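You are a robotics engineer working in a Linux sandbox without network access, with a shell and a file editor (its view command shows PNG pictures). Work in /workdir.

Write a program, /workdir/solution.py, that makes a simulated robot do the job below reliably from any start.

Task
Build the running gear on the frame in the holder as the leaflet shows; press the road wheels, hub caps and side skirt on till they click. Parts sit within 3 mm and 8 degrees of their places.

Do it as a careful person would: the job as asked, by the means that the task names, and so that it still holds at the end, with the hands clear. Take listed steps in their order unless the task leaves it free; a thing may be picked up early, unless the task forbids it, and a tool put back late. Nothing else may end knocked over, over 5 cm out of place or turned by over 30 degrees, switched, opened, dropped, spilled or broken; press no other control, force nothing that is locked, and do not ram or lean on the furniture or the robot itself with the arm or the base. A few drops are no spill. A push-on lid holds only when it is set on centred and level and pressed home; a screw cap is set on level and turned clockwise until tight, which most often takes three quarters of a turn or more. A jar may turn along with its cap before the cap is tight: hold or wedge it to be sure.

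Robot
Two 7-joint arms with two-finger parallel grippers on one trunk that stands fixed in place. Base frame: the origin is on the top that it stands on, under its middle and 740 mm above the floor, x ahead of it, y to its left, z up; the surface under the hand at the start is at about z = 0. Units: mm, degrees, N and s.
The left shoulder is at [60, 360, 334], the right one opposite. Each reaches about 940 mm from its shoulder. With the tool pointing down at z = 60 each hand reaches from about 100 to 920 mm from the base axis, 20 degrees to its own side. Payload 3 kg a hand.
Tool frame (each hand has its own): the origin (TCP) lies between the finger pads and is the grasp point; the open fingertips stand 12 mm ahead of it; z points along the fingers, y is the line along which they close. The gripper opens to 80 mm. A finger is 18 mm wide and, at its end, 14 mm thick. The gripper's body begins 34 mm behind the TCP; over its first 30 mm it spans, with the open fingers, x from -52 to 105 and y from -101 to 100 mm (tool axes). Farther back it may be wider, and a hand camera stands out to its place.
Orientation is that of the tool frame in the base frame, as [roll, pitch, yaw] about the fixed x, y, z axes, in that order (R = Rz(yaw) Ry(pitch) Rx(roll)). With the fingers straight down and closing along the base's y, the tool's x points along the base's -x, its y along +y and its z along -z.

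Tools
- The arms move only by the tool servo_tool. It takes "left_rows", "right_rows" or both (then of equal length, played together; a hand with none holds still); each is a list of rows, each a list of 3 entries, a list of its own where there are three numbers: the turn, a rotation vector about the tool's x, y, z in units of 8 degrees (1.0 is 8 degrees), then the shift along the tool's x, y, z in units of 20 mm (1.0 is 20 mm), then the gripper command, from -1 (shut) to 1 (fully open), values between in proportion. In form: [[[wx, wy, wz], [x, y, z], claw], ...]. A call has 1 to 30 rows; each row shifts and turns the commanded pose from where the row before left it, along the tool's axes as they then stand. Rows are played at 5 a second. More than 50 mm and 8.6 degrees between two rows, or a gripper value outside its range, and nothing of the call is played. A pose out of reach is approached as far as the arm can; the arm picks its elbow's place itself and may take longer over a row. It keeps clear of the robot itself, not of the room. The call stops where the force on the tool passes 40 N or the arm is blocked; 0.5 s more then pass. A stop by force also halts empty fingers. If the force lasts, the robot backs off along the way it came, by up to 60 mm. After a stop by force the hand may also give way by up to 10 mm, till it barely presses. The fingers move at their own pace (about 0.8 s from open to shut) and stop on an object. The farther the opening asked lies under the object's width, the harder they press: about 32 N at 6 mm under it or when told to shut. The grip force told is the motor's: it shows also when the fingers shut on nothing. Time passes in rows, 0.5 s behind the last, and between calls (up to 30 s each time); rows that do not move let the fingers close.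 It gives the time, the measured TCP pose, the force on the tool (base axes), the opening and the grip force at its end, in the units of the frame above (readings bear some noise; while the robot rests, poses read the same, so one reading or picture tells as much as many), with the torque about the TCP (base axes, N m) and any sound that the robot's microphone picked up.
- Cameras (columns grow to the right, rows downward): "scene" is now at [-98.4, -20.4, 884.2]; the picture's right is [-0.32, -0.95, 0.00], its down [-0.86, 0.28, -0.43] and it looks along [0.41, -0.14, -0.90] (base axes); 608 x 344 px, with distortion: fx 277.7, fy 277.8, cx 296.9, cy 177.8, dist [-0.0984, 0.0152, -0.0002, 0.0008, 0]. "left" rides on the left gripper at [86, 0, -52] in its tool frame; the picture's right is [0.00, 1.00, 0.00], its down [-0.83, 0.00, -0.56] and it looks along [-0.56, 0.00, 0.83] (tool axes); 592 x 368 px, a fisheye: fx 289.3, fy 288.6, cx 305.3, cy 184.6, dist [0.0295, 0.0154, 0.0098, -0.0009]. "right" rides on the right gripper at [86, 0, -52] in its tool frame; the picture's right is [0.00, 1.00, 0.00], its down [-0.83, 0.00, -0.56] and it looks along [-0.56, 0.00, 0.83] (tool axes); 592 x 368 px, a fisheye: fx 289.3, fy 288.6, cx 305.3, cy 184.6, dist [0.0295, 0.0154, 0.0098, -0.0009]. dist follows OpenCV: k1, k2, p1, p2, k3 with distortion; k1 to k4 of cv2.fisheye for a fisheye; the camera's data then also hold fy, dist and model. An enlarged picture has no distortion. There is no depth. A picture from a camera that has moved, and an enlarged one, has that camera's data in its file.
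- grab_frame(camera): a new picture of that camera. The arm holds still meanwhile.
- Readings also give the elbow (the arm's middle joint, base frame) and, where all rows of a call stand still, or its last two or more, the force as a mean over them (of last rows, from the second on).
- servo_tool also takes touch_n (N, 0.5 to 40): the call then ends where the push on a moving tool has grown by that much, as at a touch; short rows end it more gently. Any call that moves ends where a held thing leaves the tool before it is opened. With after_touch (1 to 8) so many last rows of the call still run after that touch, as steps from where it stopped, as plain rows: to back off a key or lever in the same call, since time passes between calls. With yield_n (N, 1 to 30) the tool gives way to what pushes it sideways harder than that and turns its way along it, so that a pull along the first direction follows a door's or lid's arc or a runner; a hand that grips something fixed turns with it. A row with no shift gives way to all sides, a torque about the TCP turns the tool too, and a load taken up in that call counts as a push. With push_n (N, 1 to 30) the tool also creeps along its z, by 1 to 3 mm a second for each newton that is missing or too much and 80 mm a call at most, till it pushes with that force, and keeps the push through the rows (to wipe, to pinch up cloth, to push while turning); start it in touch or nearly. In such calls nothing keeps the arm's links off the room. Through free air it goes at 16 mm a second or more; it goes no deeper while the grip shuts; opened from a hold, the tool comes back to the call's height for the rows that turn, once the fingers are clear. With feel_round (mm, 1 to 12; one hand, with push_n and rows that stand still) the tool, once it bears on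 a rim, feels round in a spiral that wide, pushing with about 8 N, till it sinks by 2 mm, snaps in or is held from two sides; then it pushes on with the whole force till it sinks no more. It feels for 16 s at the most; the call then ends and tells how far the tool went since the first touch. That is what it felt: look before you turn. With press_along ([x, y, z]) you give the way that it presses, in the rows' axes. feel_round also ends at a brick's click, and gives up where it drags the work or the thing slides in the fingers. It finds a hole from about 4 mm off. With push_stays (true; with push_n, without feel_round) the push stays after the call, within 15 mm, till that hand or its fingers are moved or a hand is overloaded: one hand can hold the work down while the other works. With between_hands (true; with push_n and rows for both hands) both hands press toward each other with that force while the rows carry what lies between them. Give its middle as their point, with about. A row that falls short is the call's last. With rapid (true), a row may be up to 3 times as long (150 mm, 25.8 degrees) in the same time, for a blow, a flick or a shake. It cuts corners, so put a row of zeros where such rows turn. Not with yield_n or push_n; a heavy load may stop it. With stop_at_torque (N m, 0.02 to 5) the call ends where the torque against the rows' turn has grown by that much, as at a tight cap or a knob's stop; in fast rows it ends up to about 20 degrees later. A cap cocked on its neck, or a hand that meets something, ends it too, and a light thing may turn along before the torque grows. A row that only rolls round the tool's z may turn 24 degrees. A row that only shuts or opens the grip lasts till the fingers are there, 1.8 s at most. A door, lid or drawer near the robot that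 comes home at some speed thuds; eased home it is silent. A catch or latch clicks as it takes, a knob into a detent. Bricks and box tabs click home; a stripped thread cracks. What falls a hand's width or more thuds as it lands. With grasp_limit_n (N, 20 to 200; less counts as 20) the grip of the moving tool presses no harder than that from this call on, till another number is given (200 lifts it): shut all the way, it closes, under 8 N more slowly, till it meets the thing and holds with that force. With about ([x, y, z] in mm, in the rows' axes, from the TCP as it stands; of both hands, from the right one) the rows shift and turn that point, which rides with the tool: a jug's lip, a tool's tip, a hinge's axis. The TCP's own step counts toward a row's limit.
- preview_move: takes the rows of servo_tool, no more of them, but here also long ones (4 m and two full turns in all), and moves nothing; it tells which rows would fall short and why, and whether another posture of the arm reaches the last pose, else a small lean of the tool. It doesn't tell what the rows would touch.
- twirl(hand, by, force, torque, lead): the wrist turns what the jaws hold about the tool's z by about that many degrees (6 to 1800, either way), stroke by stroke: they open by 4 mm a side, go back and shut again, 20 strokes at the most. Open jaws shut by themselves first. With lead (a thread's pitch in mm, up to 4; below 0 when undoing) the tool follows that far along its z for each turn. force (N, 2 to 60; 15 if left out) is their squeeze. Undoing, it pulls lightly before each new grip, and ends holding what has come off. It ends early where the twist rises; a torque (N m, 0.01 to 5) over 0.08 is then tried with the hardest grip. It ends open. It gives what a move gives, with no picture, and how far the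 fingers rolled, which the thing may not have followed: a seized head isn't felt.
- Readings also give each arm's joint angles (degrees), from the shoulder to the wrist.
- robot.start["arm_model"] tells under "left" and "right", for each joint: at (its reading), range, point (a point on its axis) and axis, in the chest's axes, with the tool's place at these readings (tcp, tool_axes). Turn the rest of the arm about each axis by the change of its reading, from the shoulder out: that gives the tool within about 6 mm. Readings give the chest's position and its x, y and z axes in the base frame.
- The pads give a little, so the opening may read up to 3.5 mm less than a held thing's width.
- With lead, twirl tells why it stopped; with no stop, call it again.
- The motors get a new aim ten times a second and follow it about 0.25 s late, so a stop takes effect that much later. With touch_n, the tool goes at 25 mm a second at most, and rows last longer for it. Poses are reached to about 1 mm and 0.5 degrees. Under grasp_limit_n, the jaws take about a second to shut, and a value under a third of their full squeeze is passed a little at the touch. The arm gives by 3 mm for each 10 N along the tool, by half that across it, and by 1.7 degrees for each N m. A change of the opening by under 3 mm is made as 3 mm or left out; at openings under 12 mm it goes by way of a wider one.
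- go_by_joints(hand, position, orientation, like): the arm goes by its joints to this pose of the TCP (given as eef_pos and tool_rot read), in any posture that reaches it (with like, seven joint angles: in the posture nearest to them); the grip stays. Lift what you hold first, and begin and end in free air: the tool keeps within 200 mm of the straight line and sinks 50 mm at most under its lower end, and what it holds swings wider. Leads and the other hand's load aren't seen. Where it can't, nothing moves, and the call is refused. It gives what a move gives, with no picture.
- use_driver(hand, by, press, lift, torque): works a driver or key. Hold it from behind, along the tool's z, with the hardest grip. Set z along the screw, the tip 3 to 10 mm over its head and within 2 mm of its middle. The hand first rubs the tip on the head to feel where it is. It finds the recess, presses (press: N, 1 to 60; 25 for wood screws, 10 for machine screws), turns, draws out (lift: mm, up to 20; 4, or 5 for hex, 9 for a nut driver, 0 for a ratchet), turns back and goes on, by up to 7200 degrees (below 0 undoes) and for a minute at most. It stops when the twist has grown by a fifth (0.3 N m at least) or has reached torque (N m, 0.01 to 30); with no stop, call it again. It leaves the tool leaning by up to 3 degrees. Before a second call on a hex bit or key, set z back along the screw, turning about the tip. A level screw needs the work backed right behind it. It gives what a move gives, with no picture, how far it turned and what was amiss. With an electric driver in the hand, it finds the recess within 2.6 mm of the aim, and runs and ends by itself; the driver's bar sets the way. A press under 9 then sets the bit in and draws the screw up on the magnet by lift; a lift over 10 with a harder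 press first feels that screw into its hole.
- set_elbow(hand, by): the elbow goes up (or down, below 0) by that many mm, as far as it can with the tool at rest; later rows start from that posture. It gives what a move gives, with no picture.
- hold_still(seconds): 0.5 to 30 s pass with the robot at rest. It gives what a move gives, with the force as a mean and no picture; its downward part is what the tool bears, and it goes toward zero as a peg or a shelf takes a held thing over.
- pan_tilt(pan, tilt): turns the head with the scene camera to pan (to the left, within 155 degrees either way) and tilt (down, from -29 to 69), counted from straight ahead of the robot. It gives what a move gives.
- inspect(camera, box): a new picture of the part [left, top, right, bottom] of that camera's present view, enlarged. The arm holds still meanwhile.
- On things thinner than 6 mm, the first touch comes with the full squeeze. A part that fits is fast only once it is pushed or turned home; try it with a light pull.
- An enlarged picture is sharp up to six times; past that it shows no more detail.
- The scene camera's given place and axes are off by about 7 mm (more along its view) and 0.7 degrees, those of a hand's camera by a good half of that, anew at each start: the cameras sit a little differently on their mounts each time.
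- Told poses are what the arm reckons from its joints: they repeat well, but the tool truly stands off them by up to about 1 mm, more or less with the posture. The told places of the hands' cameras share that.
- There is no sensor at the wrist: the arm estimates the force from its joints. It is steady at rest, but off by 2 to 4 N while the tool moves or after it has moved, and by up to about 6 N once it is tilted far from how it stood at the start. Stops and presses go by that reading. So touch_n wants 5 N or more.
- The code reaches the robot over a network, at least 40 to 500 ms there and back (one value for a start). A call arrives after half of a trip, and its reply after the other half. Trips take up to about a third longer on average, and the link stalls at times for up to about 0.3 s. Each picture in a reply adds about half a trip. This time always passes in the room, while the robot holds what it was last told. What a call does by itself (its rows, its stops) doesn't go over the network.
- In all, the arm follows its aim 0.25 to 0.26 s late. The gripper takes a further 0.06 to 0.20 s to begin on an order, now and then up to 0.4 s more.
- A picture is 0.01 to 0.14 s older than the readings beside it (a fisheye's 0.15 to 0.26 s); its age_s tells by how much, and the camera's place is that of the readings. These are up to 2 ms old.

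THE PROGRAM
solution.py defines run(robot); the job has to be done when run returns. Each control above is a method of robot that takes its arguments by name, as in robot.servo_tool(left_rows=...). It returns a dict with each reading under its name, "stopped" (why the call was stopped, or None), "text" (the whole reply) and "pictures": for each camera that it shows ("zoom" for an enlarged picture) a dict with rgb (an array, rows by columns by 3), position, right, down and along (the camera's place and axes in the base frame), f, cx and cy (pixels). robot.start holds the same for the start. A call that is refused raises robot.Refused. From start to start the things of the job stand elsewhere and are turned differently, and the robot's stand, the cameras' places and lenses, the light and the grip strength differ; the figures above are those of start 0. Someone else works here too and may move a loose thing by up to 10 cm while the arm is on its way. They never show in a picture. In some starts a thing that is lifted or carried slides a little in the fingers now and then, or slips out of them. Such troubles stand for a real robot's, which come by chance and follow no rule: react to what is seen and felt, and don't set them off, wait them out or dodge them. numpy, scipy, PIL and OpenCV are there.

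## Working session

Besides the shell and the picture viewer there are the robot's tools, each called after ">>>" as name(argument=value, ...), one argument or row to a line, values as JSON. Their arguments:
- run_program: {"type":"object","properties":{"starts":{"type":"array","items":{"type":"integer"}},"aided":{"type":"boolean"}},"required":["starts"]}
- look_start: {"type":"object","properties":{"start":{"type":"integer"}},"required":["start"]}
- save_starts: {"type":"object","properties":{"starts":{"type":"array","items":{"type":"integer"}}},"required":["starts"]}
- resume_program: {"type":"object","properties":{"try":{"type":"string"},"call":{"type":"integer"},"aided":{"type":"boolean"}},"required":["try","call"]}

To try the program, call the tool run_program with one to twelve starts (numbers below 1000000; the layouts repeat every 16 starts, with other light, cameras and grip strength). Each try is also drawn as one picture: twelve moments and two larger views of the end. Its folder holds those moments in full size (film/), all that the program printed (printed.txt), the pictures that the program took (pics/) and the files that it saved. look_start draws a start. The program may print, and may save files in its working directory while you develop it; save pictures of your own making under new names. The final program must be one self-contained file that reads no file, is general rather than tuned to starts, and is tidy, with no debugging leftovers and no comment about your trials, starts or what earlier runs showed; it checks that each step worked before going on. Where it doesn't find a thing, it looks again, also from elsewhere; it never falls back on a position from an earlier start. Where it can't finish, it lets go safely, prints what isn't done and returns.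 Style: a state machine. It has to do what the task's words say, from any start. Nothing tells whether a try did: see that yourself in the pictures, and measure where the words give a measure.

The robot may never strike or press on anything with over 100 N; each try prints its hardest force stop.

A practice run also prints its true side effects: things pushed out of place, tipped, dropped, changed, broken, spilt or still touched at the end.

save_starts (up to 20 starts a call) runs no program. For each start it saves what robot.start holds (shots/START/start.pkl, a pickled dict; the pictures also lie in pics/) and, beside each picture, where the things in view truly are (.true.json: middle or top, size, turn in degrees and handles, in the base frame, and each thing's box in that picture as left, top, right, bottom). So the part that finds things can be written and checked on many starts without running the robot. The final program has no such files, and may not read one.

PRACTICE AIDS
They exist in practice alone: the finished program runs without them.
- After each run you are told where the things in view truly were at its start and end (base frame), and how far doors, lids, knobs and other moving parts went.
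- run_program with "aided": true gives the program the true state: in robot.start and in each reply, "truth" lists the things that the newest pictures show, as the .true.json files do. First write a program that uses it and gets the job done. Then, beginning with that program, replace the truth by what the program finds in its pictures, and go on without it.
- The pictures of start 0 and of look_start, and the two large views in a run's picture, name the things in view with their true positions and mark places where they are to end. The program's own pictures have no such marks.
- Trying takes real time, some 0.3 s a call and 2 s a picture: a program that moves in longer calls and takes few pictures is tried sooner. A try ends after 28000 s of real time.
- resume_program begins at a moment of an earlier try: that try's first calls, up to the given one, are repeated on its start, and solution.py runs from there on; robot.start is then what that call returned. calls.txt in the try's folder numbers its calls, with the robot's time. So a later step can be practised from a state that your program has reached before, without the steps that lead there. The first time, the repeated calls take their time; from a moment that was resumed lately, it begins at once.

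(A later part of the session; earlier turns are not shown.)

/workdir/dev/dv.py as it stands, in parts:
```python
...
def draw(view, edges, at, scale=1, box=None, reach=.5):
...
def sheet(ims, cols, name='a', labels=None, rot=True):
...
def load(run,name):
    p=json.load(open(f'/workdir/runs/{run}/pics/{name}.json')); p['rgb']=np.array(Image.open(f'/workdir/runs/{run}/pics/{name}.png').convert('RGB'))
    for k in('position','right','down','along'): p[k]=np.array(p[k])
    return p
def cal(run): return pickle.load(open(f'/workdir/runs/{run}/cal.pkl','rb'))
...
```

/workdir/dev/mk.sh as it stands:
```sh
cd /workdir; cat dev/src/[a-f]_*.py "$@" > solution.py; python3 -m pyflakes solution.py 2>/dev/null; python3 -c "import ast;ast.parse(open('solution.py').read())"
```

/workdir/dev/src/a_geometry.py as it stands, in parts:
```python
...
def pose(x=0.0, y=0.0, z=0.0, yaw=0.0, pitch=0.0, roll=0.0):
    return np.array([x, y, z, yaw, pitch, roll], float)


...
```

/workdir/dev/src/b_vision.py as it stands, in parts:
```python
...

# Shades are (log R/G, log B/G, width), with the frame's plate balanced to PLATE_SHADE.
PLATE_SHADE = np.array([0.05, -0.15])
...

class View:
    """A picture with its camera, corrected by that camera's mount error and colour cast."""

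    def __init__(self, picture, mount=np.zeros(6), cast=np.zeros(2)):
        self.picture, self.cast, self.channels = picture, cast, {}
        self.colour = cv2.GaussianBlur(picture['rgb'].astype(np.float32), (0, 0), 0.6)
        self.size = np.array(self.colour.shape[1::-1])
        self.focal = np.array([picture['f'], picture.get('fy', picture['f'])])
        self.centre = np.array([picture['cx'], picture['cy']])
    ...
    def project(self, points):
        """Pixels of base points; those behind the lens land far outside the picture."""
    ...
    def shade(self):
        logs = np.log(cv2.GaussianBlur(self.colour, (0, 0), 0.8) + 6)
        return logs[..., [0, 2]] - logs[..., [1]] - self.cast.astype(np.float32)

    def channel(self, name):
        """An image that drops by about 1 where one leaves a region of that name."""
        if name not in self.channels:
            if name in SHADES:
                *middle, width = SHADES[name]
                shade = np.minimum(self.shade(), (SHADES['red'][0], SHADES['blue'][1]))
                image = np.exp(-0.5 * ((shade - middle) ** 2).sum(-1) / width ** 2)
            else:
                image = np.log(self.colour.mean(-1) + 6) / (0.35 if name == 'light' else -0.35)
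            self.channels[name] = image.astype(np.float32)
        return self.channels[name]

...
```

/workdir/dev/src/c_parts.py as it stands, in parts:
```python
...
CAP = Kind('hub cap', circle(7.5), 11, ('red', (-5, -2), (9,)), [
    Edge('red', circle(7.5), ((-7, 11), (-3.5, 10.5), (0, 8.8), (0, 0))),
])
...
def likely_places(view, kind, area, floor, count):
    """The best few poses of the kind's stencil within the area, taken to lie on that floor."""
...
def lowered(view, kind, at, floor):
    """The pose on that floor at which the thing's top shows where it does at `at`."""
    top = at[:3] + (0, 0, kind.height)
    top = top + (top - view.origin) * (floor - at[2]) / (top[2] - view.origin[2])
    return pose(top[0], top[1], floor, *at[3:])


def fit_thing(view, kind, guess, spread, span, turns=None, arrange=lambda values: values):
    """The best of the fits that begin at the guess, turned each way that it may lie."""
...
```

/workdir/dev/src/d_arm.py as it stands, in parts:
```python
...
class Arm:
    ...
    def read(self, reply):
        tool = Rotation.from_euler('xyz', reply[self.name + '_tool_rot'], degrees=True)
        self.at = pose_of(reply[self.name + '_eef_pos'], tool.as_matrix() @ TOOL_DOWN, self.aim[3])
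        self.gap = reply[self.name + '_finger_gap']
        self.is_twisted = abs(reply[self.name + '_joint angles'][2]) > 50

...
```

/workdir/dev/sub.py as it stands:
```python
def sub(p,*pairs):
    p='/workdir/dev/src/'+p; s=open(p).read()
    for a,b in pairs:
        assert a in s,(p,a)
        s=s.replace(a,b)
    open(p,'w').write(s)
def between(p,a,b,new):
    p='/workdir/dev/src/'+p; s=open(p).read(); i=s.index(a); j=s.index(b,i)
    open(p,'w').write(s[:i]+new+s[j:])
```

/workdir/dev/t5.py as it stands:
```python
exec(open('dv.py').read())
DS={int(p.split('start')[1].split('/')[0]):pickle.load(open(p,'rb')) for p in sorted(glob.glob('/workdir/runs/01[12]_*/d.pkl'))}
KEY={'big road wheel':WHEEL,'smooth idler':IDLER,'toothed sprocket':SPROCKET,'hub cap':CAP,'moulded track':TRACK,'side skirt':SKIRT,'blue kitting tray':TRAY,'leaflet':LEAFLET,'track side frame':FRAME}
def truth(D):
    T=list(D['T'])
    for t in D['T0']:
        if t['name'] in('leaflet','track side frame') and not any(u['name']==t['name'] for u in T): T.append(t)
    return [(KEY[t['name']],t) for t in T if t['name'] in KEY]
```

```bash
cd /workdir; cat dev/src/f_job.py; cat dev/dbg.py dev/dv.py dev/sub.py
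```

```text
# ------------------------------------------------------------------ the job

class State(Enum):
    SURVEY = auto()
    CALIBRATE = auto()
    SEARCH = auto()
    SWEEP = auto()
    CHOOSE = auto()
    APPROACH = auto()
    DRAG = auto()
    GRASP = auto()
    CARRY = auto()
    ALIGN = auto()
    INSERT = auto()
    PRESS = auto()
    RELEASE = auto()
    CHECK = auto()
    TAMP = auto()
    SET_DOWN = auto()
    RECOVER = auto()
    INSPECT = auto()
    WITHDRAW = auto()
    END = auto()


# How often a state may be entered for one seat before the job is given up.
PATIENCE = {State.SURVEY: 3, State.CALIBRATE: 3, State.SEARCH: 5, State.SWEEP: 2, State.TAMP: 3,
            State.CHOOSE: 45, State.APPROACH: 25, State.ALIGN: 25}
USUAL_PATIENCE = 9

HEAD_AIMS = [(0, 62), (20, 62), (-20, 62)]
CARRY_HEIGHT, LOOK_HEIGHT = 75.0, 150.0


class Job:
    """The state machine. Each state is a method that returns the next state."""

    def __init__(self, robot):
        self.robot, self.arms = robot, [Arm(robot, 'left'), Arm(robot, 'right')]
        self.table, self.visits = None, Counter()
        self.head_picture, self.head_mount, self.head_cast = None, np.zeros(6), np.zeros(2)
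        self.plan = None       # what is being done for the present seat
        self.fresh = []        # the parts that the working hand has just seen
        self.held = None       # the held part's pose in the hand's frame
        self.clicks_before = 0

    @property
    def seat(self):
        return next((seat for seat in self.table.seats if not seat.is_filled), None)

    @property
    def arm(self):
        return self.plan.arm

    def run(self):
        state = State.SURVEY
        while state is not State.END:
            self.visits[state] += 1
            if self.visits[state] > PATIENCE.get(state, USUAL_PATIENCE):
                state = State.WITHDRAW
            try:
                state = getattr(self, state.name.lower())()
            except self.robot.Refused as refusal:
                print(f'The robot refused a move: {refusal}')
                state = State.END if state is State.WITHDRAW else State.RECOVER
        self.report()

    def report(self):
        undone = [seat.name for seat in (self.table.seats if self.table else seats_in_order())
                  if not seat.is_filled]
        print('Not done: ' + ', '.join(undone) if undone else 'The running gear is complete.')

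    # ---- moves and looks that several states share

    def shape(self, arm):
        """The hand's shape, with that of the part that it holds."""
        shape = hand_shape(arm.opening)
        if self.held is not None and arm is self.arm:
            kind, (x, _, z) = self.plan.part.kind, self.held[:3]
            shape = np.vstack([shape, (x - kind.length / 2, x + kind.length / 2, kind.width / 2, z)])
        return shape

    def way(self, arm, goal, height):
        """Stops that lead up to at least that height, across, and down to the goal."""
        start, over = (at_height(at, max(at[2], height)) for at in (arm.aim, arm.unwound(goal)))
        across = route(self.table, start, over, self.shape(arm)) if self.table else [over]
        return [start, *across, at_height(over, goal[2])]

    def hub(self, arm):
        """A pose in free air over the frame, from which the arm may move by its joints."""
        return pose(self.table.frame[0] - 20, self.table.frame[1], 170, arm.easy_yaw)

    def park(self, arm):
        if not arm.is_parked:
            if self.table:
                arm.go(*self.way(arm, self.hub(arm), CARRY_HEIGHT), rest=0)
            arm.is_parked = arm.swing_to(pose(400, 380 * arm.side, 450, arm.easy_yaw))

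    def untwist(self, arm):
        """Work near its own base winds an arm's shoulder up; this brings the elbow back on top."""
        if arm.is_twisted:
            arm.go(*self.way(arm, self.hub(arm), CARRY_HEIGHT + 25), rest=0)
            arm.swing_to(self.hub(arm))

    def take_turn(self, arm):
        """Gets the other arm out of this one's way."""
        for other in self.arms:
            if other is not arm:
                self.park(other)

    def travel(self, arm, goal, height=CARRY_HEIGHT, **options):
        self.take_turn(arm)
        arm.is_parked = False
        if apart(goal, arm.aim) > 100:
            self.untwist(arm)
        return arm.go(*self.way(arm, goal, height), **options)

    def head_zoom(self, middle, half_x, half_y):
        """An enlarged picture of that part of the table from the head camera."""
        wide = View(self.head_picture)
        corners = wide.project(middle + np.array(list(product((-half_x, half_x), (-half_y, half_y), [0]))))
        box = np.r_[np.maximum(corners.min(0), 0), np.minimum(corners.max(0), wide.size)]
        return self.robot.inspect(camera='scene', box=box.astype(int).tolist())['pictures']['zoom']

    def look_round(self, arm, place, reach):
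        """Notes the loose parts that the hand's camera shows within reach of the place."""
        area = np.repeat(place[:2], 2) + reach * np.array([-1, 1, -1, 1])
        kinds = [kind for kind in self.table.wanted() if kind.is_round or kind is self.seat.kind]
        self.fresh = self.table.note([arm.view()], area, kinds)

    def still_holds(self):
        return abs(self.arm.gap - HANDLING[self.plan.part.kind].gap) < 2.5

    def seat_pose(self):
        """The seat's pose as the working arm reckons it."""
        return composed(self.arm.frame, self.seat.place)

    def hand_for(self, at, lift=0.0):
        """The hand's pose that brings the held part upright to a pose, or that far above it."""
        return self.arm.unwound(composed(at + pose(z=lift), inverted(self.held)))

    def hand_over_seat(self, lift):
        place = self.seat_pose()
        if self.seat.kind.is_round:
            place[3] = self.arm.aim[3] + self.held[3]
        return self.hand_for(place, lift)

    def underside(self):
        return composed(self.arm.at, self.held)[2]

    def see_held(self):
        """Measures the part's pose in the fingers, where it may have slid or tipped."""
        arm, kind = self.arm, self.plan.part.kind
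        view = arm.close_view() if kind.is_round else arm.view()

        def in_hand(values):
            return composed(values * (1, 1, 1, 0, 1, 0), pose(yaw=values[3]))

        guess, spread = pose(*self.held[:4]), (5, 2, 1.5, 3, 1.5 if kind.is_round else 6, 0)
        fits = [fit_thing(view, kind, guess + pose(pitch=pitch), spread, span,
                          None if kind.is_round else [0], lambda values: composed(arm.at, in_hand(values)))
                for pitch, span in ((0, 3), (0, 10), (6, 5), (-6, 5))]
        values, support, _ = max(fits, key=lambda fit: fit[1] - abs(fit[0][4]) / 100)
        if kind.is_round:
            values[3] = guess[3]
        if support > 0.45:
            self.held = in_hand(values)
        return support > 0.45

    def sits(self, seat, view, arm):
        """Tells by how much the seat's part stands too high, or None if it isn't there."""
        place = composed(arm.frame, seat.place)
        at, support, _ = fit_thing(view, seat.kind, place, (3, 3, 3, 2, 0, 0), 3,
                                   None if seat.kind.is_round else [0])
        there = support > 0.45 and apart(at, place) < 3 and (seat.kind.is_round or abs(at[3] - place[3]) < 3)
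        return at[2] - place[2] if there else None

    # ---- the states

    def survey(self):
        """Finds the frame and the leaflet with the head camera."""
        for arm in self.arms:
            arm.rise_to(max(arm.aim[2], 350), rest=0)
            self.park(arm)
        pan, tilt = HEAD_AIMS[self.visits[State.SURVEY] - 1]
        self.robot.pan_tilt(pan=pan, tilt=tilt)
        self.head_picture = self.robot.grab_frame(camera='scene')['pictures']['scene']
        for place in likely_places(View(self.head_picture), FRAME, (150, 700, -500, 500), 0, 3):
            self.frame_picture = self.head_zoom(place[:3] + (40, 0, 0), 200, 360)
            view = View(self.frame_picture)
            frame, support, _ = fit_thing(view, FRAME, place, (30, 30, 15, 5, 0, 0), 12)
            if support > 0.6:
                self.head_cast = colour_cast(view, frame)
                self.table = Table(at_height(frame, 0), self.arms)
                self.find_leaflet(View(self.frame_picture, cast=self.head_cast))
                return State.CALIBRATE
        return State.SURVEY

    def find_leaflet(self, view):
        x, y = self.table.frame[:2]
        found = find([view], LEAFLET, (x + 60, x + 330, y - 380, y + 380), lambda at: 0, 2)
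        self.table.leaflet = found[0] if found else self.table.leaflet

    def calibrate(self):
        """Measures the bare frame with each hand's camera, and all cameras by the frame."""
        for arm in self.arms:
            if arm.frame is not None:
                continue
            pictures, arm.opening = [], 80.0
            for x, y, z, turn in ((10, 0, 150, 0), (-11, 100, 90, 1), (-11, -70, 90, 1)):
                place = pose(*(self.table.frame[:2] + (x, y * arm.side)), z, turn * arm.easy_yaw)
                self.travel(arm, place, rest=2)
                pictures.append(arm.picture())
            frame, mount, cast, support = calibrate(
                pictures, self.table.frame, (30, 30, 0.5, 3, 0, 0), (5, 5, 8, 0.5, 0.5, 0.5))
            if support < 0.6:
                return State.SURVEY
            arm.frame, arm.mount, arm.cast = frame, mount, cast
        self.table.frame = np.mean([arm.frame for arm in self.arms], 0)
        _, self.head_mount, self.head_cast, _ = calibrate(
            [self.frame_picture], self.table.frame, np.zeros(6), (5, 5, 8, 0.7, 0.7, 0.7))
        self.find_leaflet(View(self.frame_picture, self.head_mount, self.head_cast))
        return State.SEARCH

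    def search(self):
        """Finds the trays and all loose parts with the head camera."""
        table = self.table
        for arm in self.arms:
            self.park(arm)
        views = [View(self.head_zoom(np.array([360, table.frame[1] + y, 0]), 280, 250),
                      self.head_mount, self.head_cast) for y in (350, 0, -350)]
        table.trays = find(views, TRAY, table.area(), lambda at: MAT_TOP, 2) or table.trays
        table.loose, self.fresh = [], []
        table.note(views, table.area(), table.wanted())
        return State.CHOOSE if any(part.kind is self.seat.kind for part in table.loose) else State.SWEEP

    def sweep(self):
        """Looks over the table with the hands' cameras for a part that the head doesn't see."""
        for arm in self.arms:
            for x, y in ((-60, 40), (-30, 250), (60, 420)):
                place = pose(self.table.frame[0] + x, self.table.frame[1] + y * arm.side, 200)
                for yaw in (arm.easy_yaw, 2 * arm.easy_yaw):
                    if arm.may_take(place + pose(yaw=yaw)):
                        self.travel(arm, place + pose(yaw=yaw), 200, rest=2)
                        self.look_round(arm, place, 300)
                    if any(part.kind is self.seat.kind for part in self.fresh):
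                        return State.CHOOSE
        return State.SEARCH

    def look_pose(self, plan):
        start = plan.hand(plan.part.at)
        return at_height(start, CARRY_HEIGHT if plan.part.kind.is_round else LOOK_HEIGHT)

    def choose(self):
        """Picks a part, an arm and a grip for the next seat."""
        if self.seat is None:
            return State.INSPECT
        if self.plan and not self.fresh:
            self.untwist(self.arm)
        for plan in plans_for(self.table, self.arms, self.seat):
            arm, look = plan.arm, self.look_pose(plan)
            self.take_turn(arm)
            end = plan.hand(plan.goal)
            stops = [*self.way(arm, look, look[2]), plan.start(), look, at_height(end, look[2]), end]
            if arm.reaches(*stops):
                self.plan = plan
                if plan.part not in self.fresh or apart(look, arm.aim) > 40 or abs(look[3] - arm.aim[3]) > 35:
                    return State.APPROACH
                return State.DRAG if plan.purpose is Purpose.DRAG else State.GRASP
        return State.SEARCH

    def approach(self):
        """Goes over the part and looks where it lies now."""
        plan, look = self.plan, self.look_pose(self.plan)
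        self.arm.opening = plan.opening
        self.travel(self.arm, look, look[2], rest=2)
        self.table.loose.remove(plan.part)
        self.look_round(self.arm, plan.part.at, 130 if plan.part.kind.is_round else 260)
        return State.CHOOSE

    def come_down(self, hand, top):
        """Goes to just above a part's top and then feels its way down to the pose."""
        arm = self.arm
        above = at_height(hand, top + FINGERTIP + 5)
        arm.opening, self.fresh = self.plan.opening, []
        arrived = arm.go(at_height(hand, arm.aim[2]), at_height(above, above[2] + 15), rest=0)
        if arrived and not arm.touch_down(above[2], pace=5):
            arm.settle(above, (0.5, 0.5, 3, 1, 1, 1))
            arm.touch_down(hand[2] + max(0.0, arm.aim[2] - arm.at[2]))

    def drag(self):
        arm, plan, part = self.arm, self.plan, self.plan.part
        start, end = plan.start(), plan.hand(plan.goal)
        self.come_down(start - pose(z=5), part.at[2] + part.kind.height)
        if abs(arm.at[2] - start[2]) < 3:
            arm.press(8, at_height(arm.aim + 1.25 * (end - start), arm.aim[2]), rest=1)
            part.at = plan.goal
        arm.rise_to(CARRY_HEIGHT, rest=0)
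        return State.CHOOSE

    def grasp(self):
        arm, part, start = self.arm, self.plan.part, self.plan.start()
        self.come_down(start, part.at[2] + part.kind.height)
        if arm.at[2] > start[2] + 2.5:
            return State.RECOVER
        arm.grip(0)
        if not self.still_holds():
            return State.RECOVER
        self.table.loose.remove(part)
        self.held = inverted(self.plan.grip + pose(z=arm.at[2] - start[2] + abs(self.plan.lean) / 4))
        return State.CARRY

    def carry(self):
        arm, plan, kind = self.arm, self.plan, self.plan.part.kind
        height = CARRY_HEIGHT + (0 if kind.is_round else 25)
        end = at_height(plan.hand(plan.goal), height)
        if plan.purpose is Purpose.SEAT and kind.is_round:
            end[2:4] = self.seat.entry + 10 - self.held[2], self.roomiest_yaw(plan.hand(plan.goal))
        arrived = self.travel(arm, end, height, rest=2)
        if not self.still_holds():
            return State.RECOVER
        return State.ALIGN if arrived and plan.purpose is Purpose.SEAT else State.SET_DOWN

    def roomiest_yaw(self, hand):
        shape, obstacles = hand_shape(self.seat.kind.width + 8), self.table.obstacles()
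        above_plate = obstacles[(obstacles[:, 2] > 20) & (np.hypot(*(obstacles[:, :2] - hand[:2]).T) > 17)]
        return hand[3] + max((0, 8, -8, 16, -16), key=lambda turn: min(
            4, clearance(shape, hand + pose(yaw=turn), above_plate)))

    def align(self):
        """Brings the held part over its seat, by where it is seen to sit in the fingers."""
        arm, seat = self.arm, self.seat
        seen = self.see_held()
        if not seen or np.abs(self.held[4:]).max() > 10:
            return State.SET_DOWN
        lift = seat.entry - seat.place[2]
        if self.underside() > seat.entry + 20:
            hover = self.hand_over_seat(lift + 13)
            arm.go(at_height(hover, arm.aim[2]), hover, pace=20, rest=2)
            return State.ALIGN if self.still_holds() else State.RECOVER
        hover = self.hand_over_seat(lift + 2)
        arm.go(at_height(hover, arm.aim[2]), hover, pace=5, rest=0)
        arm.settle(hover, (0.25, 0.25, 1.2, 2 if seat.kind.is_round else 0.1, 0.5, 0.5))
        return State.INSERT if self.still_holds() else State.RECOVER

    def insert(self):
        """Lowers the part onto its pins, and feels for them if it bears on top."""
        arm, seat = self.arm, self.seat
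        self.clicks_before = arm.clicks
        arm.touch_down(self.hand_over_seat(0)[2], force=9, pace=2)
        if self.underside() > seat.place[2] + 3.2:
            arm.press(10, feel_round=3)
        if not self.still_holds():
            return State.RECOVER
        if self.underside() < seat.place[2] + 3.2:
            return State.PRESS
        arm.go(at_height(arm.aim, seat.entry + 12 - self.held[2]), pace=10, rest=2)
        return State.ALIGN if self.visits[State.INSERT] % 3 else State.SET_DOWN

    def press(self):
        self.arm.press(self.seat.force)
        return State.RELEASE

    def let_go(self, height):
        self.arm.grip(self.plan.part.kind.width + 8)
        self.held = None
        self.arm.go(at_height(self.arm.aim, self.arm.aim[2] + 25), pace=12, rest=0)
        self.arm.rise_to(height, rest=2)

    def release(self):
        self.let_go(CARRY_HEIGHT + 10 if self.seat.kind.is_round else LOOK_HEIGHT)
        return State.CHECK

    def check(self):
        """Looks whether the part sits home; one that should click has to be heard or seen to."""
        arm, seat = self.arm, self.seat
        too_high = self.sits(seat, arm.view(), arm)
        if too_high is None:
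            return State.RECOVER
        clicked = arm.clicks > self.clicks_before
        unsure = seat.clicks and not clicked and not self.visits[State.TAMP]
        if unsure or too_high > (1.0 if seat.clicks and not clicked else 2.5):
            return State.TAMP
        seat.is_filled = True
        self.visits.clear()
        return State.CHOOSE

    def tamp(self):
        """Presses a part that isn't home with the shut fingertips."""
        arm, seat, place = self.arm, self.seat, self.seat_pose()
        arm.grip(0)
        for x, y in TAMP_SPOTS.get(seat.kind, [(0, 0)]):
            spot = pose(*to_base(place, (x, y, seat.kind.height + FINGERTIP)), arm.easy_yaw)
            self.travel(arm, spot + pose(z=9), rest=0)
            arm.touch_down(spot[2] - 3)
            arm.press(max(seat.force, 15))
        arm.rise_to(CARRY_HEIGHT, rest=0)
        arm.opening = seat.kind.width + 16
        self.travel(arm, at_height(self.plan.hand(self.plan.goal), self.look_pose(self.plan)[2] + 10), rest=2)
        return State.CHECK

    def set_down(self):
        """Lays the held part down: where the plan wants it, where it lay, or on a free place."""
        arm, plan, table = self.arm, self.plan, self.table
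        part, obstacles = plan.part, table.obstacles()
        places = [plan.goal] * (plan.purpose is Purpose.STAGE) + [part.at]
        places += free_places(table, part, lane_shifts(table, part), [0, 90, -90, 180], obstacles)
        opening = part.kind.width + 8
        for at in places:
            hand = self.hand_for(at)
            if arm.may_take(hand) and clearance(hand_shape(opening), hand, obstacles) > 5:
                break
        arrived = self.travel(arm, hand + pose(z=12), CARRY_HEIGHT + 25, rest=0)
        if not self.still_holds():
            return State.RECOVER
        if not (arm.touch_down(hand[2] - 8, force=6) and self.underside() < at[2] + 15 or arrived):
            return State.SET_DOWN
        arm.rise_to(arm.at[2], rest=0)
        table.loose.append(Part(part.kind, at))
        self.let_go(CARRY_HEIGHT)
        return State.CHOOSE

    def recover(self):
        """Opens, draws back and looks afresh, after a miss, a knock or a slip."""
        if self.plan is None or self.seat is None:
            return State.WITHDRAW
        arm, part = self.arm, self.plan.part
        if self.held is not None and self.still_holds():
            return State.SET_DOWN
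        self.held = None
        if part in self.table.loose:
            self.table.loose.remove(part)
        arm.grip(max(self.plan.opening, min(arm.gap + 6, 80)))
        arm.rise_to(LOOK_HEIGHT, rest=2)
        self.look_round(arm, arm.at, 260)
        return State.CHOOSE if any(other.kind is part.kind for other in self.fresh) else State.SEARCH

    def inspect(self):
        return State.WITHDRAW

    def withdraw(self):
        if self.held is not None and self.still_holds():
            self.set_down()
        for arm in self.arms:
            self.park(arm)
        return State.END


TAMP_SPOTS = {SKIRT: [(3, 72), (3, -72)], TRACK: [(-22, 60), (-22, -60), (24, 0)]}


def run(robot):
    Job(robot).run()


# ---- development logging
import pickle as _pk
_LOG = open('log.txt', 'w')
def _l(*a): print(*a, file=_LOG, flush=True)
np.set_printoptions(suppress=True, precision=1, linewidth=250)
_NOW = [0.0]; _N = [0]
class _Rob:
    def __init__(s, r): s._r = r; s.start = r.start; s.Refused = r.Refused
    def __getattr__(s, n):
        f = getattr(s._r, n)
        def g(**k):
            r = f(**k); _N[0] += 1
            _NOW[0] = r.get('time', _NOW[0])
            if n == 'servo_tool':
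                side = 'left' if 'left_rows' in k else 'right'
                opt = {a: b for a, b in k.items() if 'rows' not in a}
                if r['stopped'] or r.get('heard') or opt:
                    _l(f"      #{_N[0]} {opt} pos {np.array(r[side+'_eef_pos'])} F {np.array(r[side+'_force'])} gap {r[side+'_finger_gap']} heard {r.get('heard')} stop {str(r['stopped'])[:110]}")
            if n == 'preview_move' and 'every row is in reach' not in r['text']: _l('      preview', r['text'][:200])
            return r
        return g
def _wrap(name):
    f = getattr(Job, name)
    def g(self):
        n0 = _N[0]; r = f(self); p = self.plan
        x = ''
        if name == 'choose' and p: x = f"{self.seat.name if self.seat else ''} {p.purpose.name} {p.arm.name} part {p.part.at[:4]} start {p.start()} open {p.opening:.0f} room {p.room:.1f} goal {p.goal[:4]}"
        elif name in ('search', 'approach', 'recover', 'sweep'): x = ' '.join(f"{q.kind.name[:4]}{q.at[:3 if q.kind.is_round else 4]}" for q in (self.table.loose if name == 'search' else self.fresh))
        elif name == 'calibrate': x = f"{[(a.frame, a.mount) for a in self.arms]} leaflet {self.table.leaflet}"
        elif p: x = f"at {p.arm.at} gap {p.arm.gap} tw {int(p.arm.is_twisted)}" + (f" part-seat {(composed(p.arm.at, self.held) - self.seat_pose())[:3]}" if self.held is not None else '')
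        _l(f"{_NOW[0]:6.1f} #{n0}-{_N[0]} {name} -> {r.name} {x}")
        return r
    setattr(Job, name, g)
for _s in State:
    if hasattr(Job, _s.name.lower()): _wrap(_s.name.lower())
_fit = fit_thing
def fit_thing(view, kind, guess, spread, span, *a):
    r = _fit(view, kind, guess, spread, span, *a)
    if a: _l(f"      fit {kind.name} guess {guess} -> {np.round(r[0], 2).tolist()} sup {r[1]:.2f} inview {r[2]:.2f}")
    return r
def run(robot):
    job = Job(_Rob(robot))
    try: job.run()
    finally: _pk.dump({a.name: (a.frame, a.mount, a.cast) for a in job.arms} | {'scene': (job.table.frame, job.head_mount, job.head_cast)}, open('cal.pkl', 'wb'))
# offline helpers
import pickle, json, glob, os, sys, time
from PIL import Image, ImageDraw
for f in sorted(glob.glob('/workdir/dev/src/[a-e]_*.py')): exec(compile(open(f).read(), f, 'exec'))
np.set_printoptions(suppress=True, precision=2, linewidth=200)
def pk(path):
    return list(pickle.load(open(path,'rb'))['pictures'].values())[0]
def draw(view, edges, at, scale=1, box=None, reach=.5):
    im = cv2.resize(view.picture['rgb'], None, fx=scale, fy=scale, interpolation=cv2.INTER_CUBIC)
    allp=[]
    for t in tracings(view, edges, at):
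        t.follow(at, reach); m=t.misfit(at)
        for p, tr, mm in zip(t.pixels(at), t.trust, m):
            q=(p+.5)*scale-.5; allp.append(q)
            cv2.circle(im, (int(round(q[0]*16)), int(round(q[1]*16))), 20, (0,255,0) if tr>.5 and abs(mm)<2.5 else (255,0,0), -1, cv2.LINE_AA, 4)
    if box and allp:
        c=(np.min(allp,0)+np.max(allp,0))/2
        im=cv2.getRectSubPix(im,(box,box),(float(round(c[0])),float(round(c[1]))))
    return im
def sheet(ims, cols, name='a', labels=None, rot=True):
    h=max(i.shape[0] for i in ims); w=max(i.shape[1] for i in ims)
    M=np.zeros(((len(ims)+cols-1)//cols*h, cols*w, 3), np.uint8)
    for k,i in enumerate(ims):
        if i.ndim==2: i=np.dstack([i]*3)
        i=np.ascontiguousarray(i[::-1,::-1] if rot else i)
        if labels: cv2.putText(i,labels[k],(3,14),cv2.FONT_HERSHEY_SIMPLEX,.45,(255,255,0),1,cv2.LINE_AA)
        M[k//cols*h:k//cols*h+i.shape[0], k%cols*w:k%cols*w+i.shape[1]]=i
    Image.fromarray(M).save(f'/workdir/pics/{name}.png')
def load(run,name):
    p=json.load(open(f'/workdir/runs/{run}/pics/{name}.json')); p['rgb']=np.array(Image.open(f'/workdir/runs/{run}/pics/{name}.png').convert('RGB'))
    for k in('position','right','down','along'): p[k]=np.array(p[k])
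    return p
def cal(run): return pickle.load(open(f'/workdir/runs/{run}/cal.pkl','rb'))
def hand_of(p):
    # hand pose from a hand camera's wide picture
    y=p['right']; a=p['along']; d=p['down']; ang=np.arctan2(.56,.83)
    zt=np.cos(ang)*a-np.sin(ang)*d; xt=np.cross(y,zt)
    return p['position']-86*xt+52*zt, np.column_stack([-xt,y,-zt])
def sub(p,*pairs):
    p='/workdir/dev/src/'+p; s=open(p).read()
    for a,b in pairs:
        assert a in s,(p,a)
        s=s.replace(a,b)
    open(p,'w').write(s)
def between(p,a,b,new):
    p='/workdir/dev/src/'+p; s=open(p).read(); i=s.index(a); j=s.index(b,i)
    open(p,'w').write(s[:i]+new+s[j:])
```

```bash
cd /workdir; ls runs/016_start36/pics | tail -30; cat > /tmp/t.py <<'E'
exec(open('/workdir/dev/dv.py').read())
run='016_start36'; c=cal(run)
names=[os.path.basename(f)[:-4] for f in sorted(glob.glob(f'/workdir/runs/{run}/pics/*right.png'))]
print(names[-10:])
print(c)
E
python /tmp/t.py
```

```text
262_zoom.json
262_zoom.png
263_zoom.json
263_zoom.png
266_right.json
266_right.png
269_zoom.json
269_zoom.png
270_zoom.json
270_zoom.png
271_zoom.json
271_zoom.png
275_right.json
275_right.png
278_zoom.json
278_zoom.png
279_zoom.json
279_zoom.png
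280_zoom.json
280_zoom.png
284_right.json
284_right.png
287_zoom.json
287_zoom.png
288_zoom.json
288_zoom.png
289_zoom.json
289_zoom.png
292_right.json
292_right.png
['168_right', '190_right', '194_right', '218_right', '249_right', '257_right', '266_right', '275_right', '284_right', '292_right']
{'left': (array([380.1 , -10.15,   0.02,  -0.14,   0.  ,   0.  ]), array([ 1.4 ,  1.65,  7.84, -0.21, -0.22, -0.03]), array([-0.02, -0.  ])), 'right': (array([378.82, -10.12,   0.01,  -0.08,   0.  ,   0.  ]), array([ 4.35, -2.71, -1.86,  0.41,  0.17, -0.49]), array([-0.03,  0.01])), 'scene': (array([379.46, -10.13,   0.01,  -0.11,   0.  ,   0.  ]), array([ 1.76,  0.44,  7.11, -0.01, -0.49,  0.03]), array([ 0., -0.]))}
```

```bash
cd /workdir; cat > /tmp/t.py <<'E'
exec(open('/workdir/dev/dv.py').read())
run='016_start36'; c=cal(run)
p=load(run,'249_right'); v=View(p,c['right'][1],c['right'][2])
g=pose(401,-392,6)
print(likely_places(v,CAP,(270,530,-520,-260),2,4))
for pl in likely_places(v,CAP,(270,530,-520,-260),2,4):
    guess=lowered(v,CAP,pl,6); print(fit_thing(v,CAP,guess,(20,20,.2,6,0,0),5))
at,s,_=fit_thing(v,CAP,g,(20,20,.2,6,0,0),5); print(at,s)
px=v.project(g[:3]+(0,0,6)).astype(int); print(v.shade()[px[1]-8:px[1]+9:4,px[0]-8:px[0]+9:4])
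im=draw(v,CAP.edges,at,6,400)
sheet([p['rgb'],im,cv2.resize((v.channel('red')*255).astype(np.uint8),None,fx=1,fy=1)],2,rot=False)
E
python /tmp/t.py
```

```text
[array([ 402., -391.,    2.,    0.,    0.,    0.])]
(array([ 401.74, -392.05,    5.98,    0.  ,    0.  ,    0.  ]), np.float32(0.52199155), 1.0)
[ 401.74 -392.05    5.98    0.      0.      0.  ] 0.5208333
[[[ 0.73  0.17]
  [ 0.74  0.02]
  [ 0.71  0.  ]
  [ 0.74  0.07]
  [ 0.71  0.27]]

 [[ 0.7  -0.08]
  [ 0.71 -0.07]
  [ 0.68 -0.05]
  [ 0.65 -0.05]
  [ 0.63 -0.02]]

 [[ 0.7  -0.07]
  [ 0.65 -0.06]
  [ 0.6  -0.04]
  [ 0.57 -0.03]
  [ 0.58 -0.03]]

 [[ 0.69 -0.06]
  [ 0.63 -0.04]
  [ 0.55 -0.03]
  [ 0.54 -0.02]
  [ 0.58 -0.02]]

 [[ 0.69 -0.06]
  [ 0.66 -0.05]
  [ 0.59 -0.04]
  [ 0.58 -0.02]
  [ 0.59 -0.02]]]
```

View /workdir/pics/a.png

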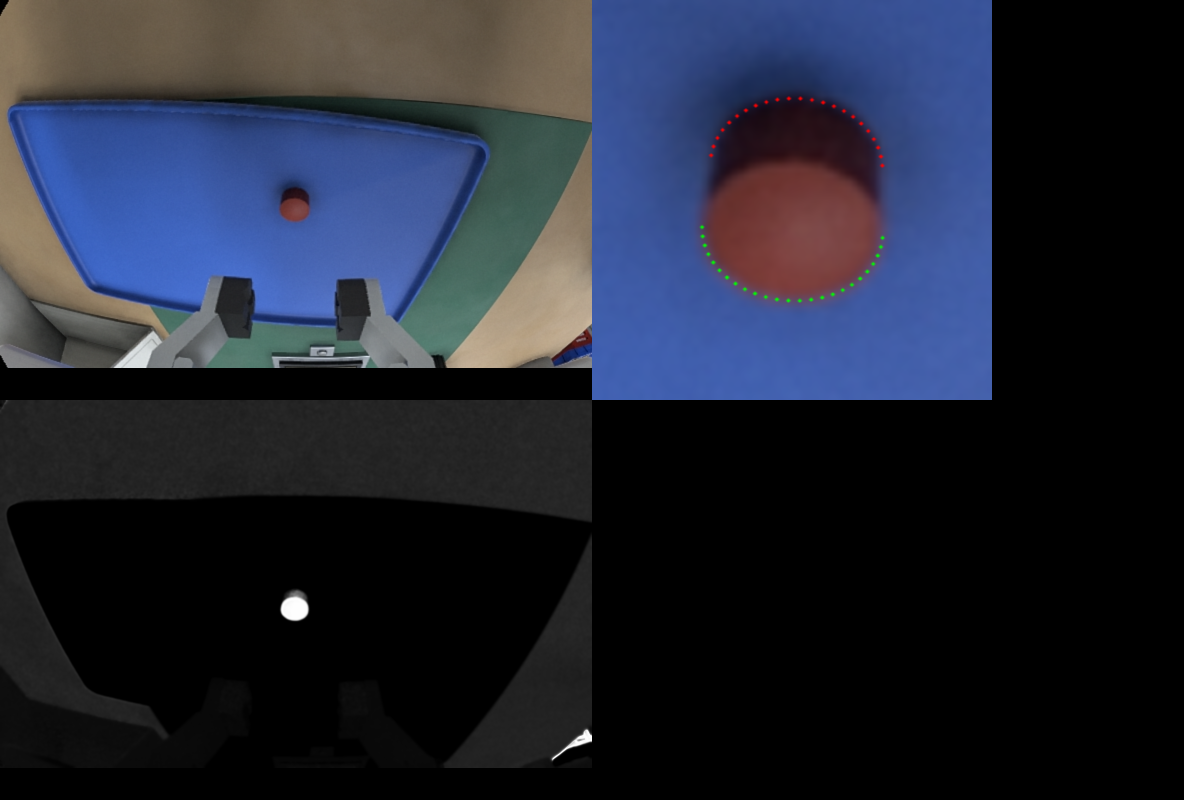

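```bash
cd /workdir; cat dev/t16.py; cat dev/t13.py; ls runs/016_start36; cat > /tmp/t.py <<'E'
exec(open('/workdir/dev/dv.py').read())
run='016_start36'; c=cal(run)
ims=[load(run,n)['rgb'] for n in ('287_zoom','289_zoom')]+[load('013_start36',n)['rgb'] for n in ('259_zoom','295_zoom')]
print([i.shape for i in ims])
sheet([cv2.resize(i,None,fx=.7,fy=.7,interpolation=cv2.INTER_AREA) for i in ims],2,rot=False)
E
python /tmp/t.py
```

```text
exec(open('dv.py').read())
run='013_start36'; C=cal(run); ims=[]
for n,arm,kind,at,h in (('223','left',IDLER,None,14.3),('259','right',CAP,None,12.2),('295','right',CAP,None,11.5),('190','right',SPROCKET,None,13)):
    p=load(run,n+'_zoom'); v=View(p,*C[arm][1:])
    s=1 if arm=='left' else -1
    g=pose(*(p['position']+[0,-86*s,-52-h]))
    at,sup,inv=fit_thing(v,kind,g,(3,3,3,6,0,0),4); print(at-g,sup)
    ims.append(draw(v,kind.edges,at,1,reach=.3)[:,60:540])
    if kind is CAP and n=='295': ims.append((np.clip(v.channel('red'),0,1)*255).astype(np.uint8)[:,60:540])
sheet(ims,3)
exec(open('t5.py').read())
SC=pickle.load(open('sc.pkl','rb'))
for s,D in DS.items():
    frame,mount,cast=SC[s]; V=[View(z,mount,cast) for z in D['zoom']]; TT=truth(D); t0=time.time()
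    area=(60,700,frame[1]-650,frame[1]+600); out=[]
    for kind in (*ROUND_KINDS,TRACK,SKIRT,TRAY,LEAFLET):
        fl={TRACK:1,SKIRT:2,TRAY:2,LEAFLET:0}.get(kind,6)
        F=find(V,kind,area,lambda a:fl,6 if kind is WHEEL else 2)
        tr=[t for k,t in TT if k is kind]
        if kind is LEAFLET: out.append(f"leaf {[np.round(f[[0,1,3]]-[*tr[0]['centre'][:2],tr[0]['yaw']+90],1).tolist() for f in F]}")
        elif kind in(TRACK,SKIRT): out.append(f"{kind.name[:6]} {[(round(apart(f,tr[0]['centre']),1),round(wrapped(f[3]-tr[0]['yaw']-90))) for f in F]}")
        else: out.append(f"{kind.name[:4]} {len(F)}/{sum(any(apart(f,t['centre'])<6 for f in F) for t in tr)}/{len(tr)}")
    print(s,' '.join(out),round(time.time()-t0,1))
cal.pkl
calls.txt
film
film.png
log.txt
pics
printed.txt
solution.py
[(346, 608, 3), (346, 608, 3), (592, 592, 3), (592, 592, 3)]
```

View /workdir/pics/a.png

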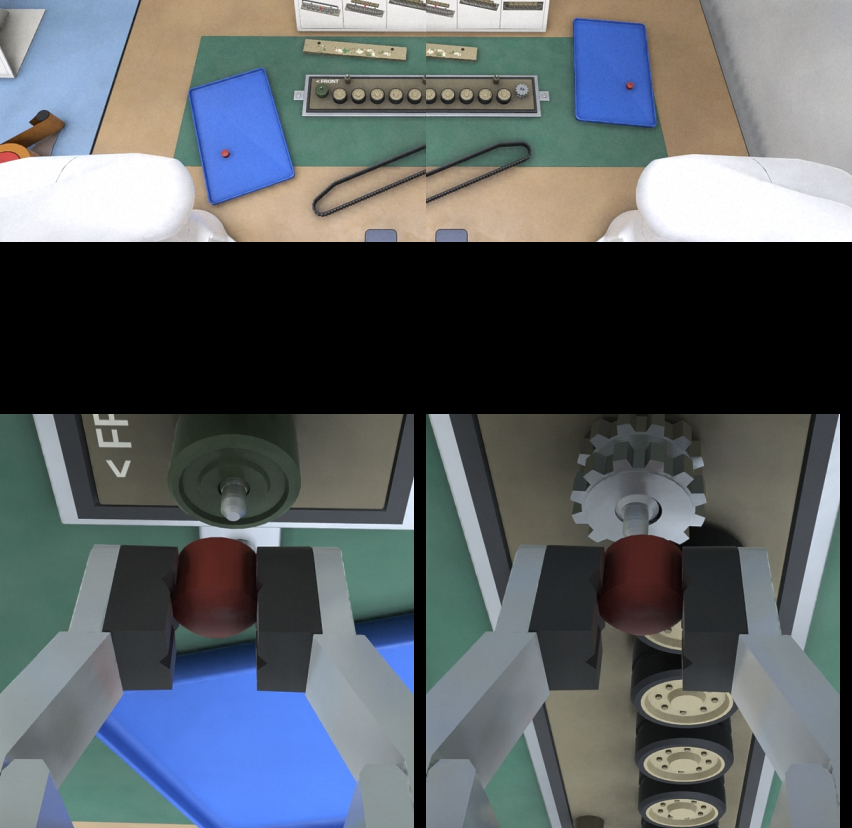

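```bash
cd /workdir/dev; python - <<'E'
exec(open('sub.py').read())
between('b_vision.py',"# Shades are","class View",'''# Shades are pairs (log R/G, log B/G): a middle and a width, with the plate balanced to PLATE_SHADE.
PLATE_SHADE = np.array([0.05, -0.15])
SHADES = {
    'tan': ((0.06, -0.24), 0.10),
    'olive': ((-0.19, -0.29), 0.14),
    'steel': ((-0.03, 0.05), 0.14),
    'blue': ((-0.40, 0.62), 0.25),
    'red': ((0.55, 0.10), (0.25, 0.8)),
}
DEEPEST_SHADE = (0.55, 0.62)


''')
sub('b_vision.py',('''                *middle, width = SHADES[name]
                shade = np.minimum(self.shade(), (SHADES['red'][0], SHADES['blue'][1]))
                image = np.exp(-0.5 * ((shade - middle) ** 2).sum(-1) / width ** 2)
''','''                middle, width = SHADES[name]
                offset = (np.minimum(self.shade(), DEEPEST_SHADE) - middle) / width
                image = np.exp(-0.5 * (offset ** 2).sum(-1))
'''))
E
cat > /tmp/t.py <<'E'
exec(open('/workdir/dev/dv.py').read())
run='016_start36'; c=cal(run); ims=[]
for n in ('249_right','257_right'):
    p=load(run,n); v=View(p,c['right'][1],c['right'][2])
    at,s,_=fit_thing(v,CAP,pose(401,-392,6),(20,20,.2,6,0,0),5); print(at,s)
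    ims.append(draw(v,CAP.edges,at,6,300))
for n in ('287_zoom','289_zoom'):
    v=View(load(run,n),*c['scene'][1:])
    for pl in likely_places(v,CAP,(70,700,-640,600),2,3):
        at,s,_=fit_thing(v,CAP,lowered(v,CAP,pl,6),(20,20,.2,6,0,0),5); print(n,at,s)
        if s>.4: ims.append(draw(v,CAP.edges,at,10,300))
sheet(ims,4,rot=False)
E
python /tmp/t.py; python t13.py; python t16.py
```

```text
[ 401.73 -392.2     6.04    0.      0.      0.  ] 1.0
[ 401.41 -391.85    6.02    0.      0.      0.  ] 1.0
287_zoom [242.04 316.92   5.99   0.     0.     0.  ] 1.0
287_zoom [614.45 142.79   6.     0.     0.     0.  ] 0.17924476
287_zoom [620.72  35.86   6.     0.     0.     0.  ] 0.15192176
289_zoom [ 401.16 -391.9     5.99    0.      0.      0.  ] 1.0
289_zoom [621.37  35.45   6.     0.     0.     0.  ] 0.13069394
289_zoom [543.44  44.4    6.     0.     0.     0.  ] 0.048844744
32 road 6/6/6 idle 1/1/1 spro 1/1/1 hub  2/1/1 track [(0.3, 0)] side s [(0.3, 0)] tray 2/1/1 leaf [[-65.8, -0.3, -0.5], [-203.8, -657.5, -91.3]] 9.3
34 road 6/6/6 idle 1/1/1 spro 1/1/1 hub  2/2/2 track [(0.7, 0)] side s [(0.7, 0)] tray 2/0/0 leaf [[-66.8, 5.5, 0.4], [-187.7, -635.2, -88.2]] 8.4
35 road 6/6/6 idle 1/1/1 spro 1/1/1 hub  2/2/2 track [(1.4, 0)] side s [(1.2, 0)] tray 2/2/2 leaf [[-67.6, -13.1, -0.5]] 8.5
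36 road 6/6/6 idle 1/1/1 spro 1/1/1 hub  2/1/1 track [(0.7, 1)] side s [(0.4, -1)] tray 2/1/1 leaf [[-66.0, 15.9, 0.0]] 7.9
38 road 6/6/6 idle 1/1/1 spro 1/1/1 hub  2/2/2 track [(0.6, -1)] side s [(0.7, 0)] tray 2/1/1 leaf [[-66.2, 25.4, -0.1]] 7.9
39 road 6/6/6 idle 1/1/1 spro 1/1/1 hub  2/2/2 track [(0.4, 0)] side s [(0.3, 0)] tray 2/0/0 leaf [[-66.8, 0.0, 0.1]] 8.1
40 road 6/6/6 idle 1/1/1 spro 1/1/1 hub  2/1/1 track [(0.3, 0)] side s [(1.0, 0)] tray 2/0/0 leaf [[-67.8, 12.3, -0.5]] 8.0
42 road 6/6/6 idle 1/1/1 spro 1/1/1 hub  2/1/1 track [(0.5, 0)] side s [(1.1, 0)] tray 2/1/1 leaf [[-65.3, -18.2, 0.2], [-175.8, -613.1, -87.9]] 8.8
45 road 6/6/6 idle 1/1/1 spro 1/1/1 hub  2/2/2 track [(0.7, 1)] side s [(0.3, 0)] tray 2/0/0 leaf [[-66.2, 16.3, 0.1]] 8.7
46 road 6/6/6 idle 1/1/1 spro 1/1/1 hub  2/1/1 track [(0.6, 1)] side s [(0.7, 0)] tray 2/0/0 leaf [[-67.0, 1.4, 0.1], [-213.8, -696.8, -89.1]] 8.6
[0.11 0.12 1.2  0.   0.   0.  ] 0.77827954
[ 0.84 -1.78  1.77  0.    0.    0.  ] 0.694155
[-0.41 -3.2   0.13  0.    0.    0.  ] 0.75522876
[-0.2   1.    0.24 14.04  0.    0.  ] 0.89254767
```

```bash
cd /workdir; sh dev/mk.sh dev/dbg.py
```

```text
(no output)
```

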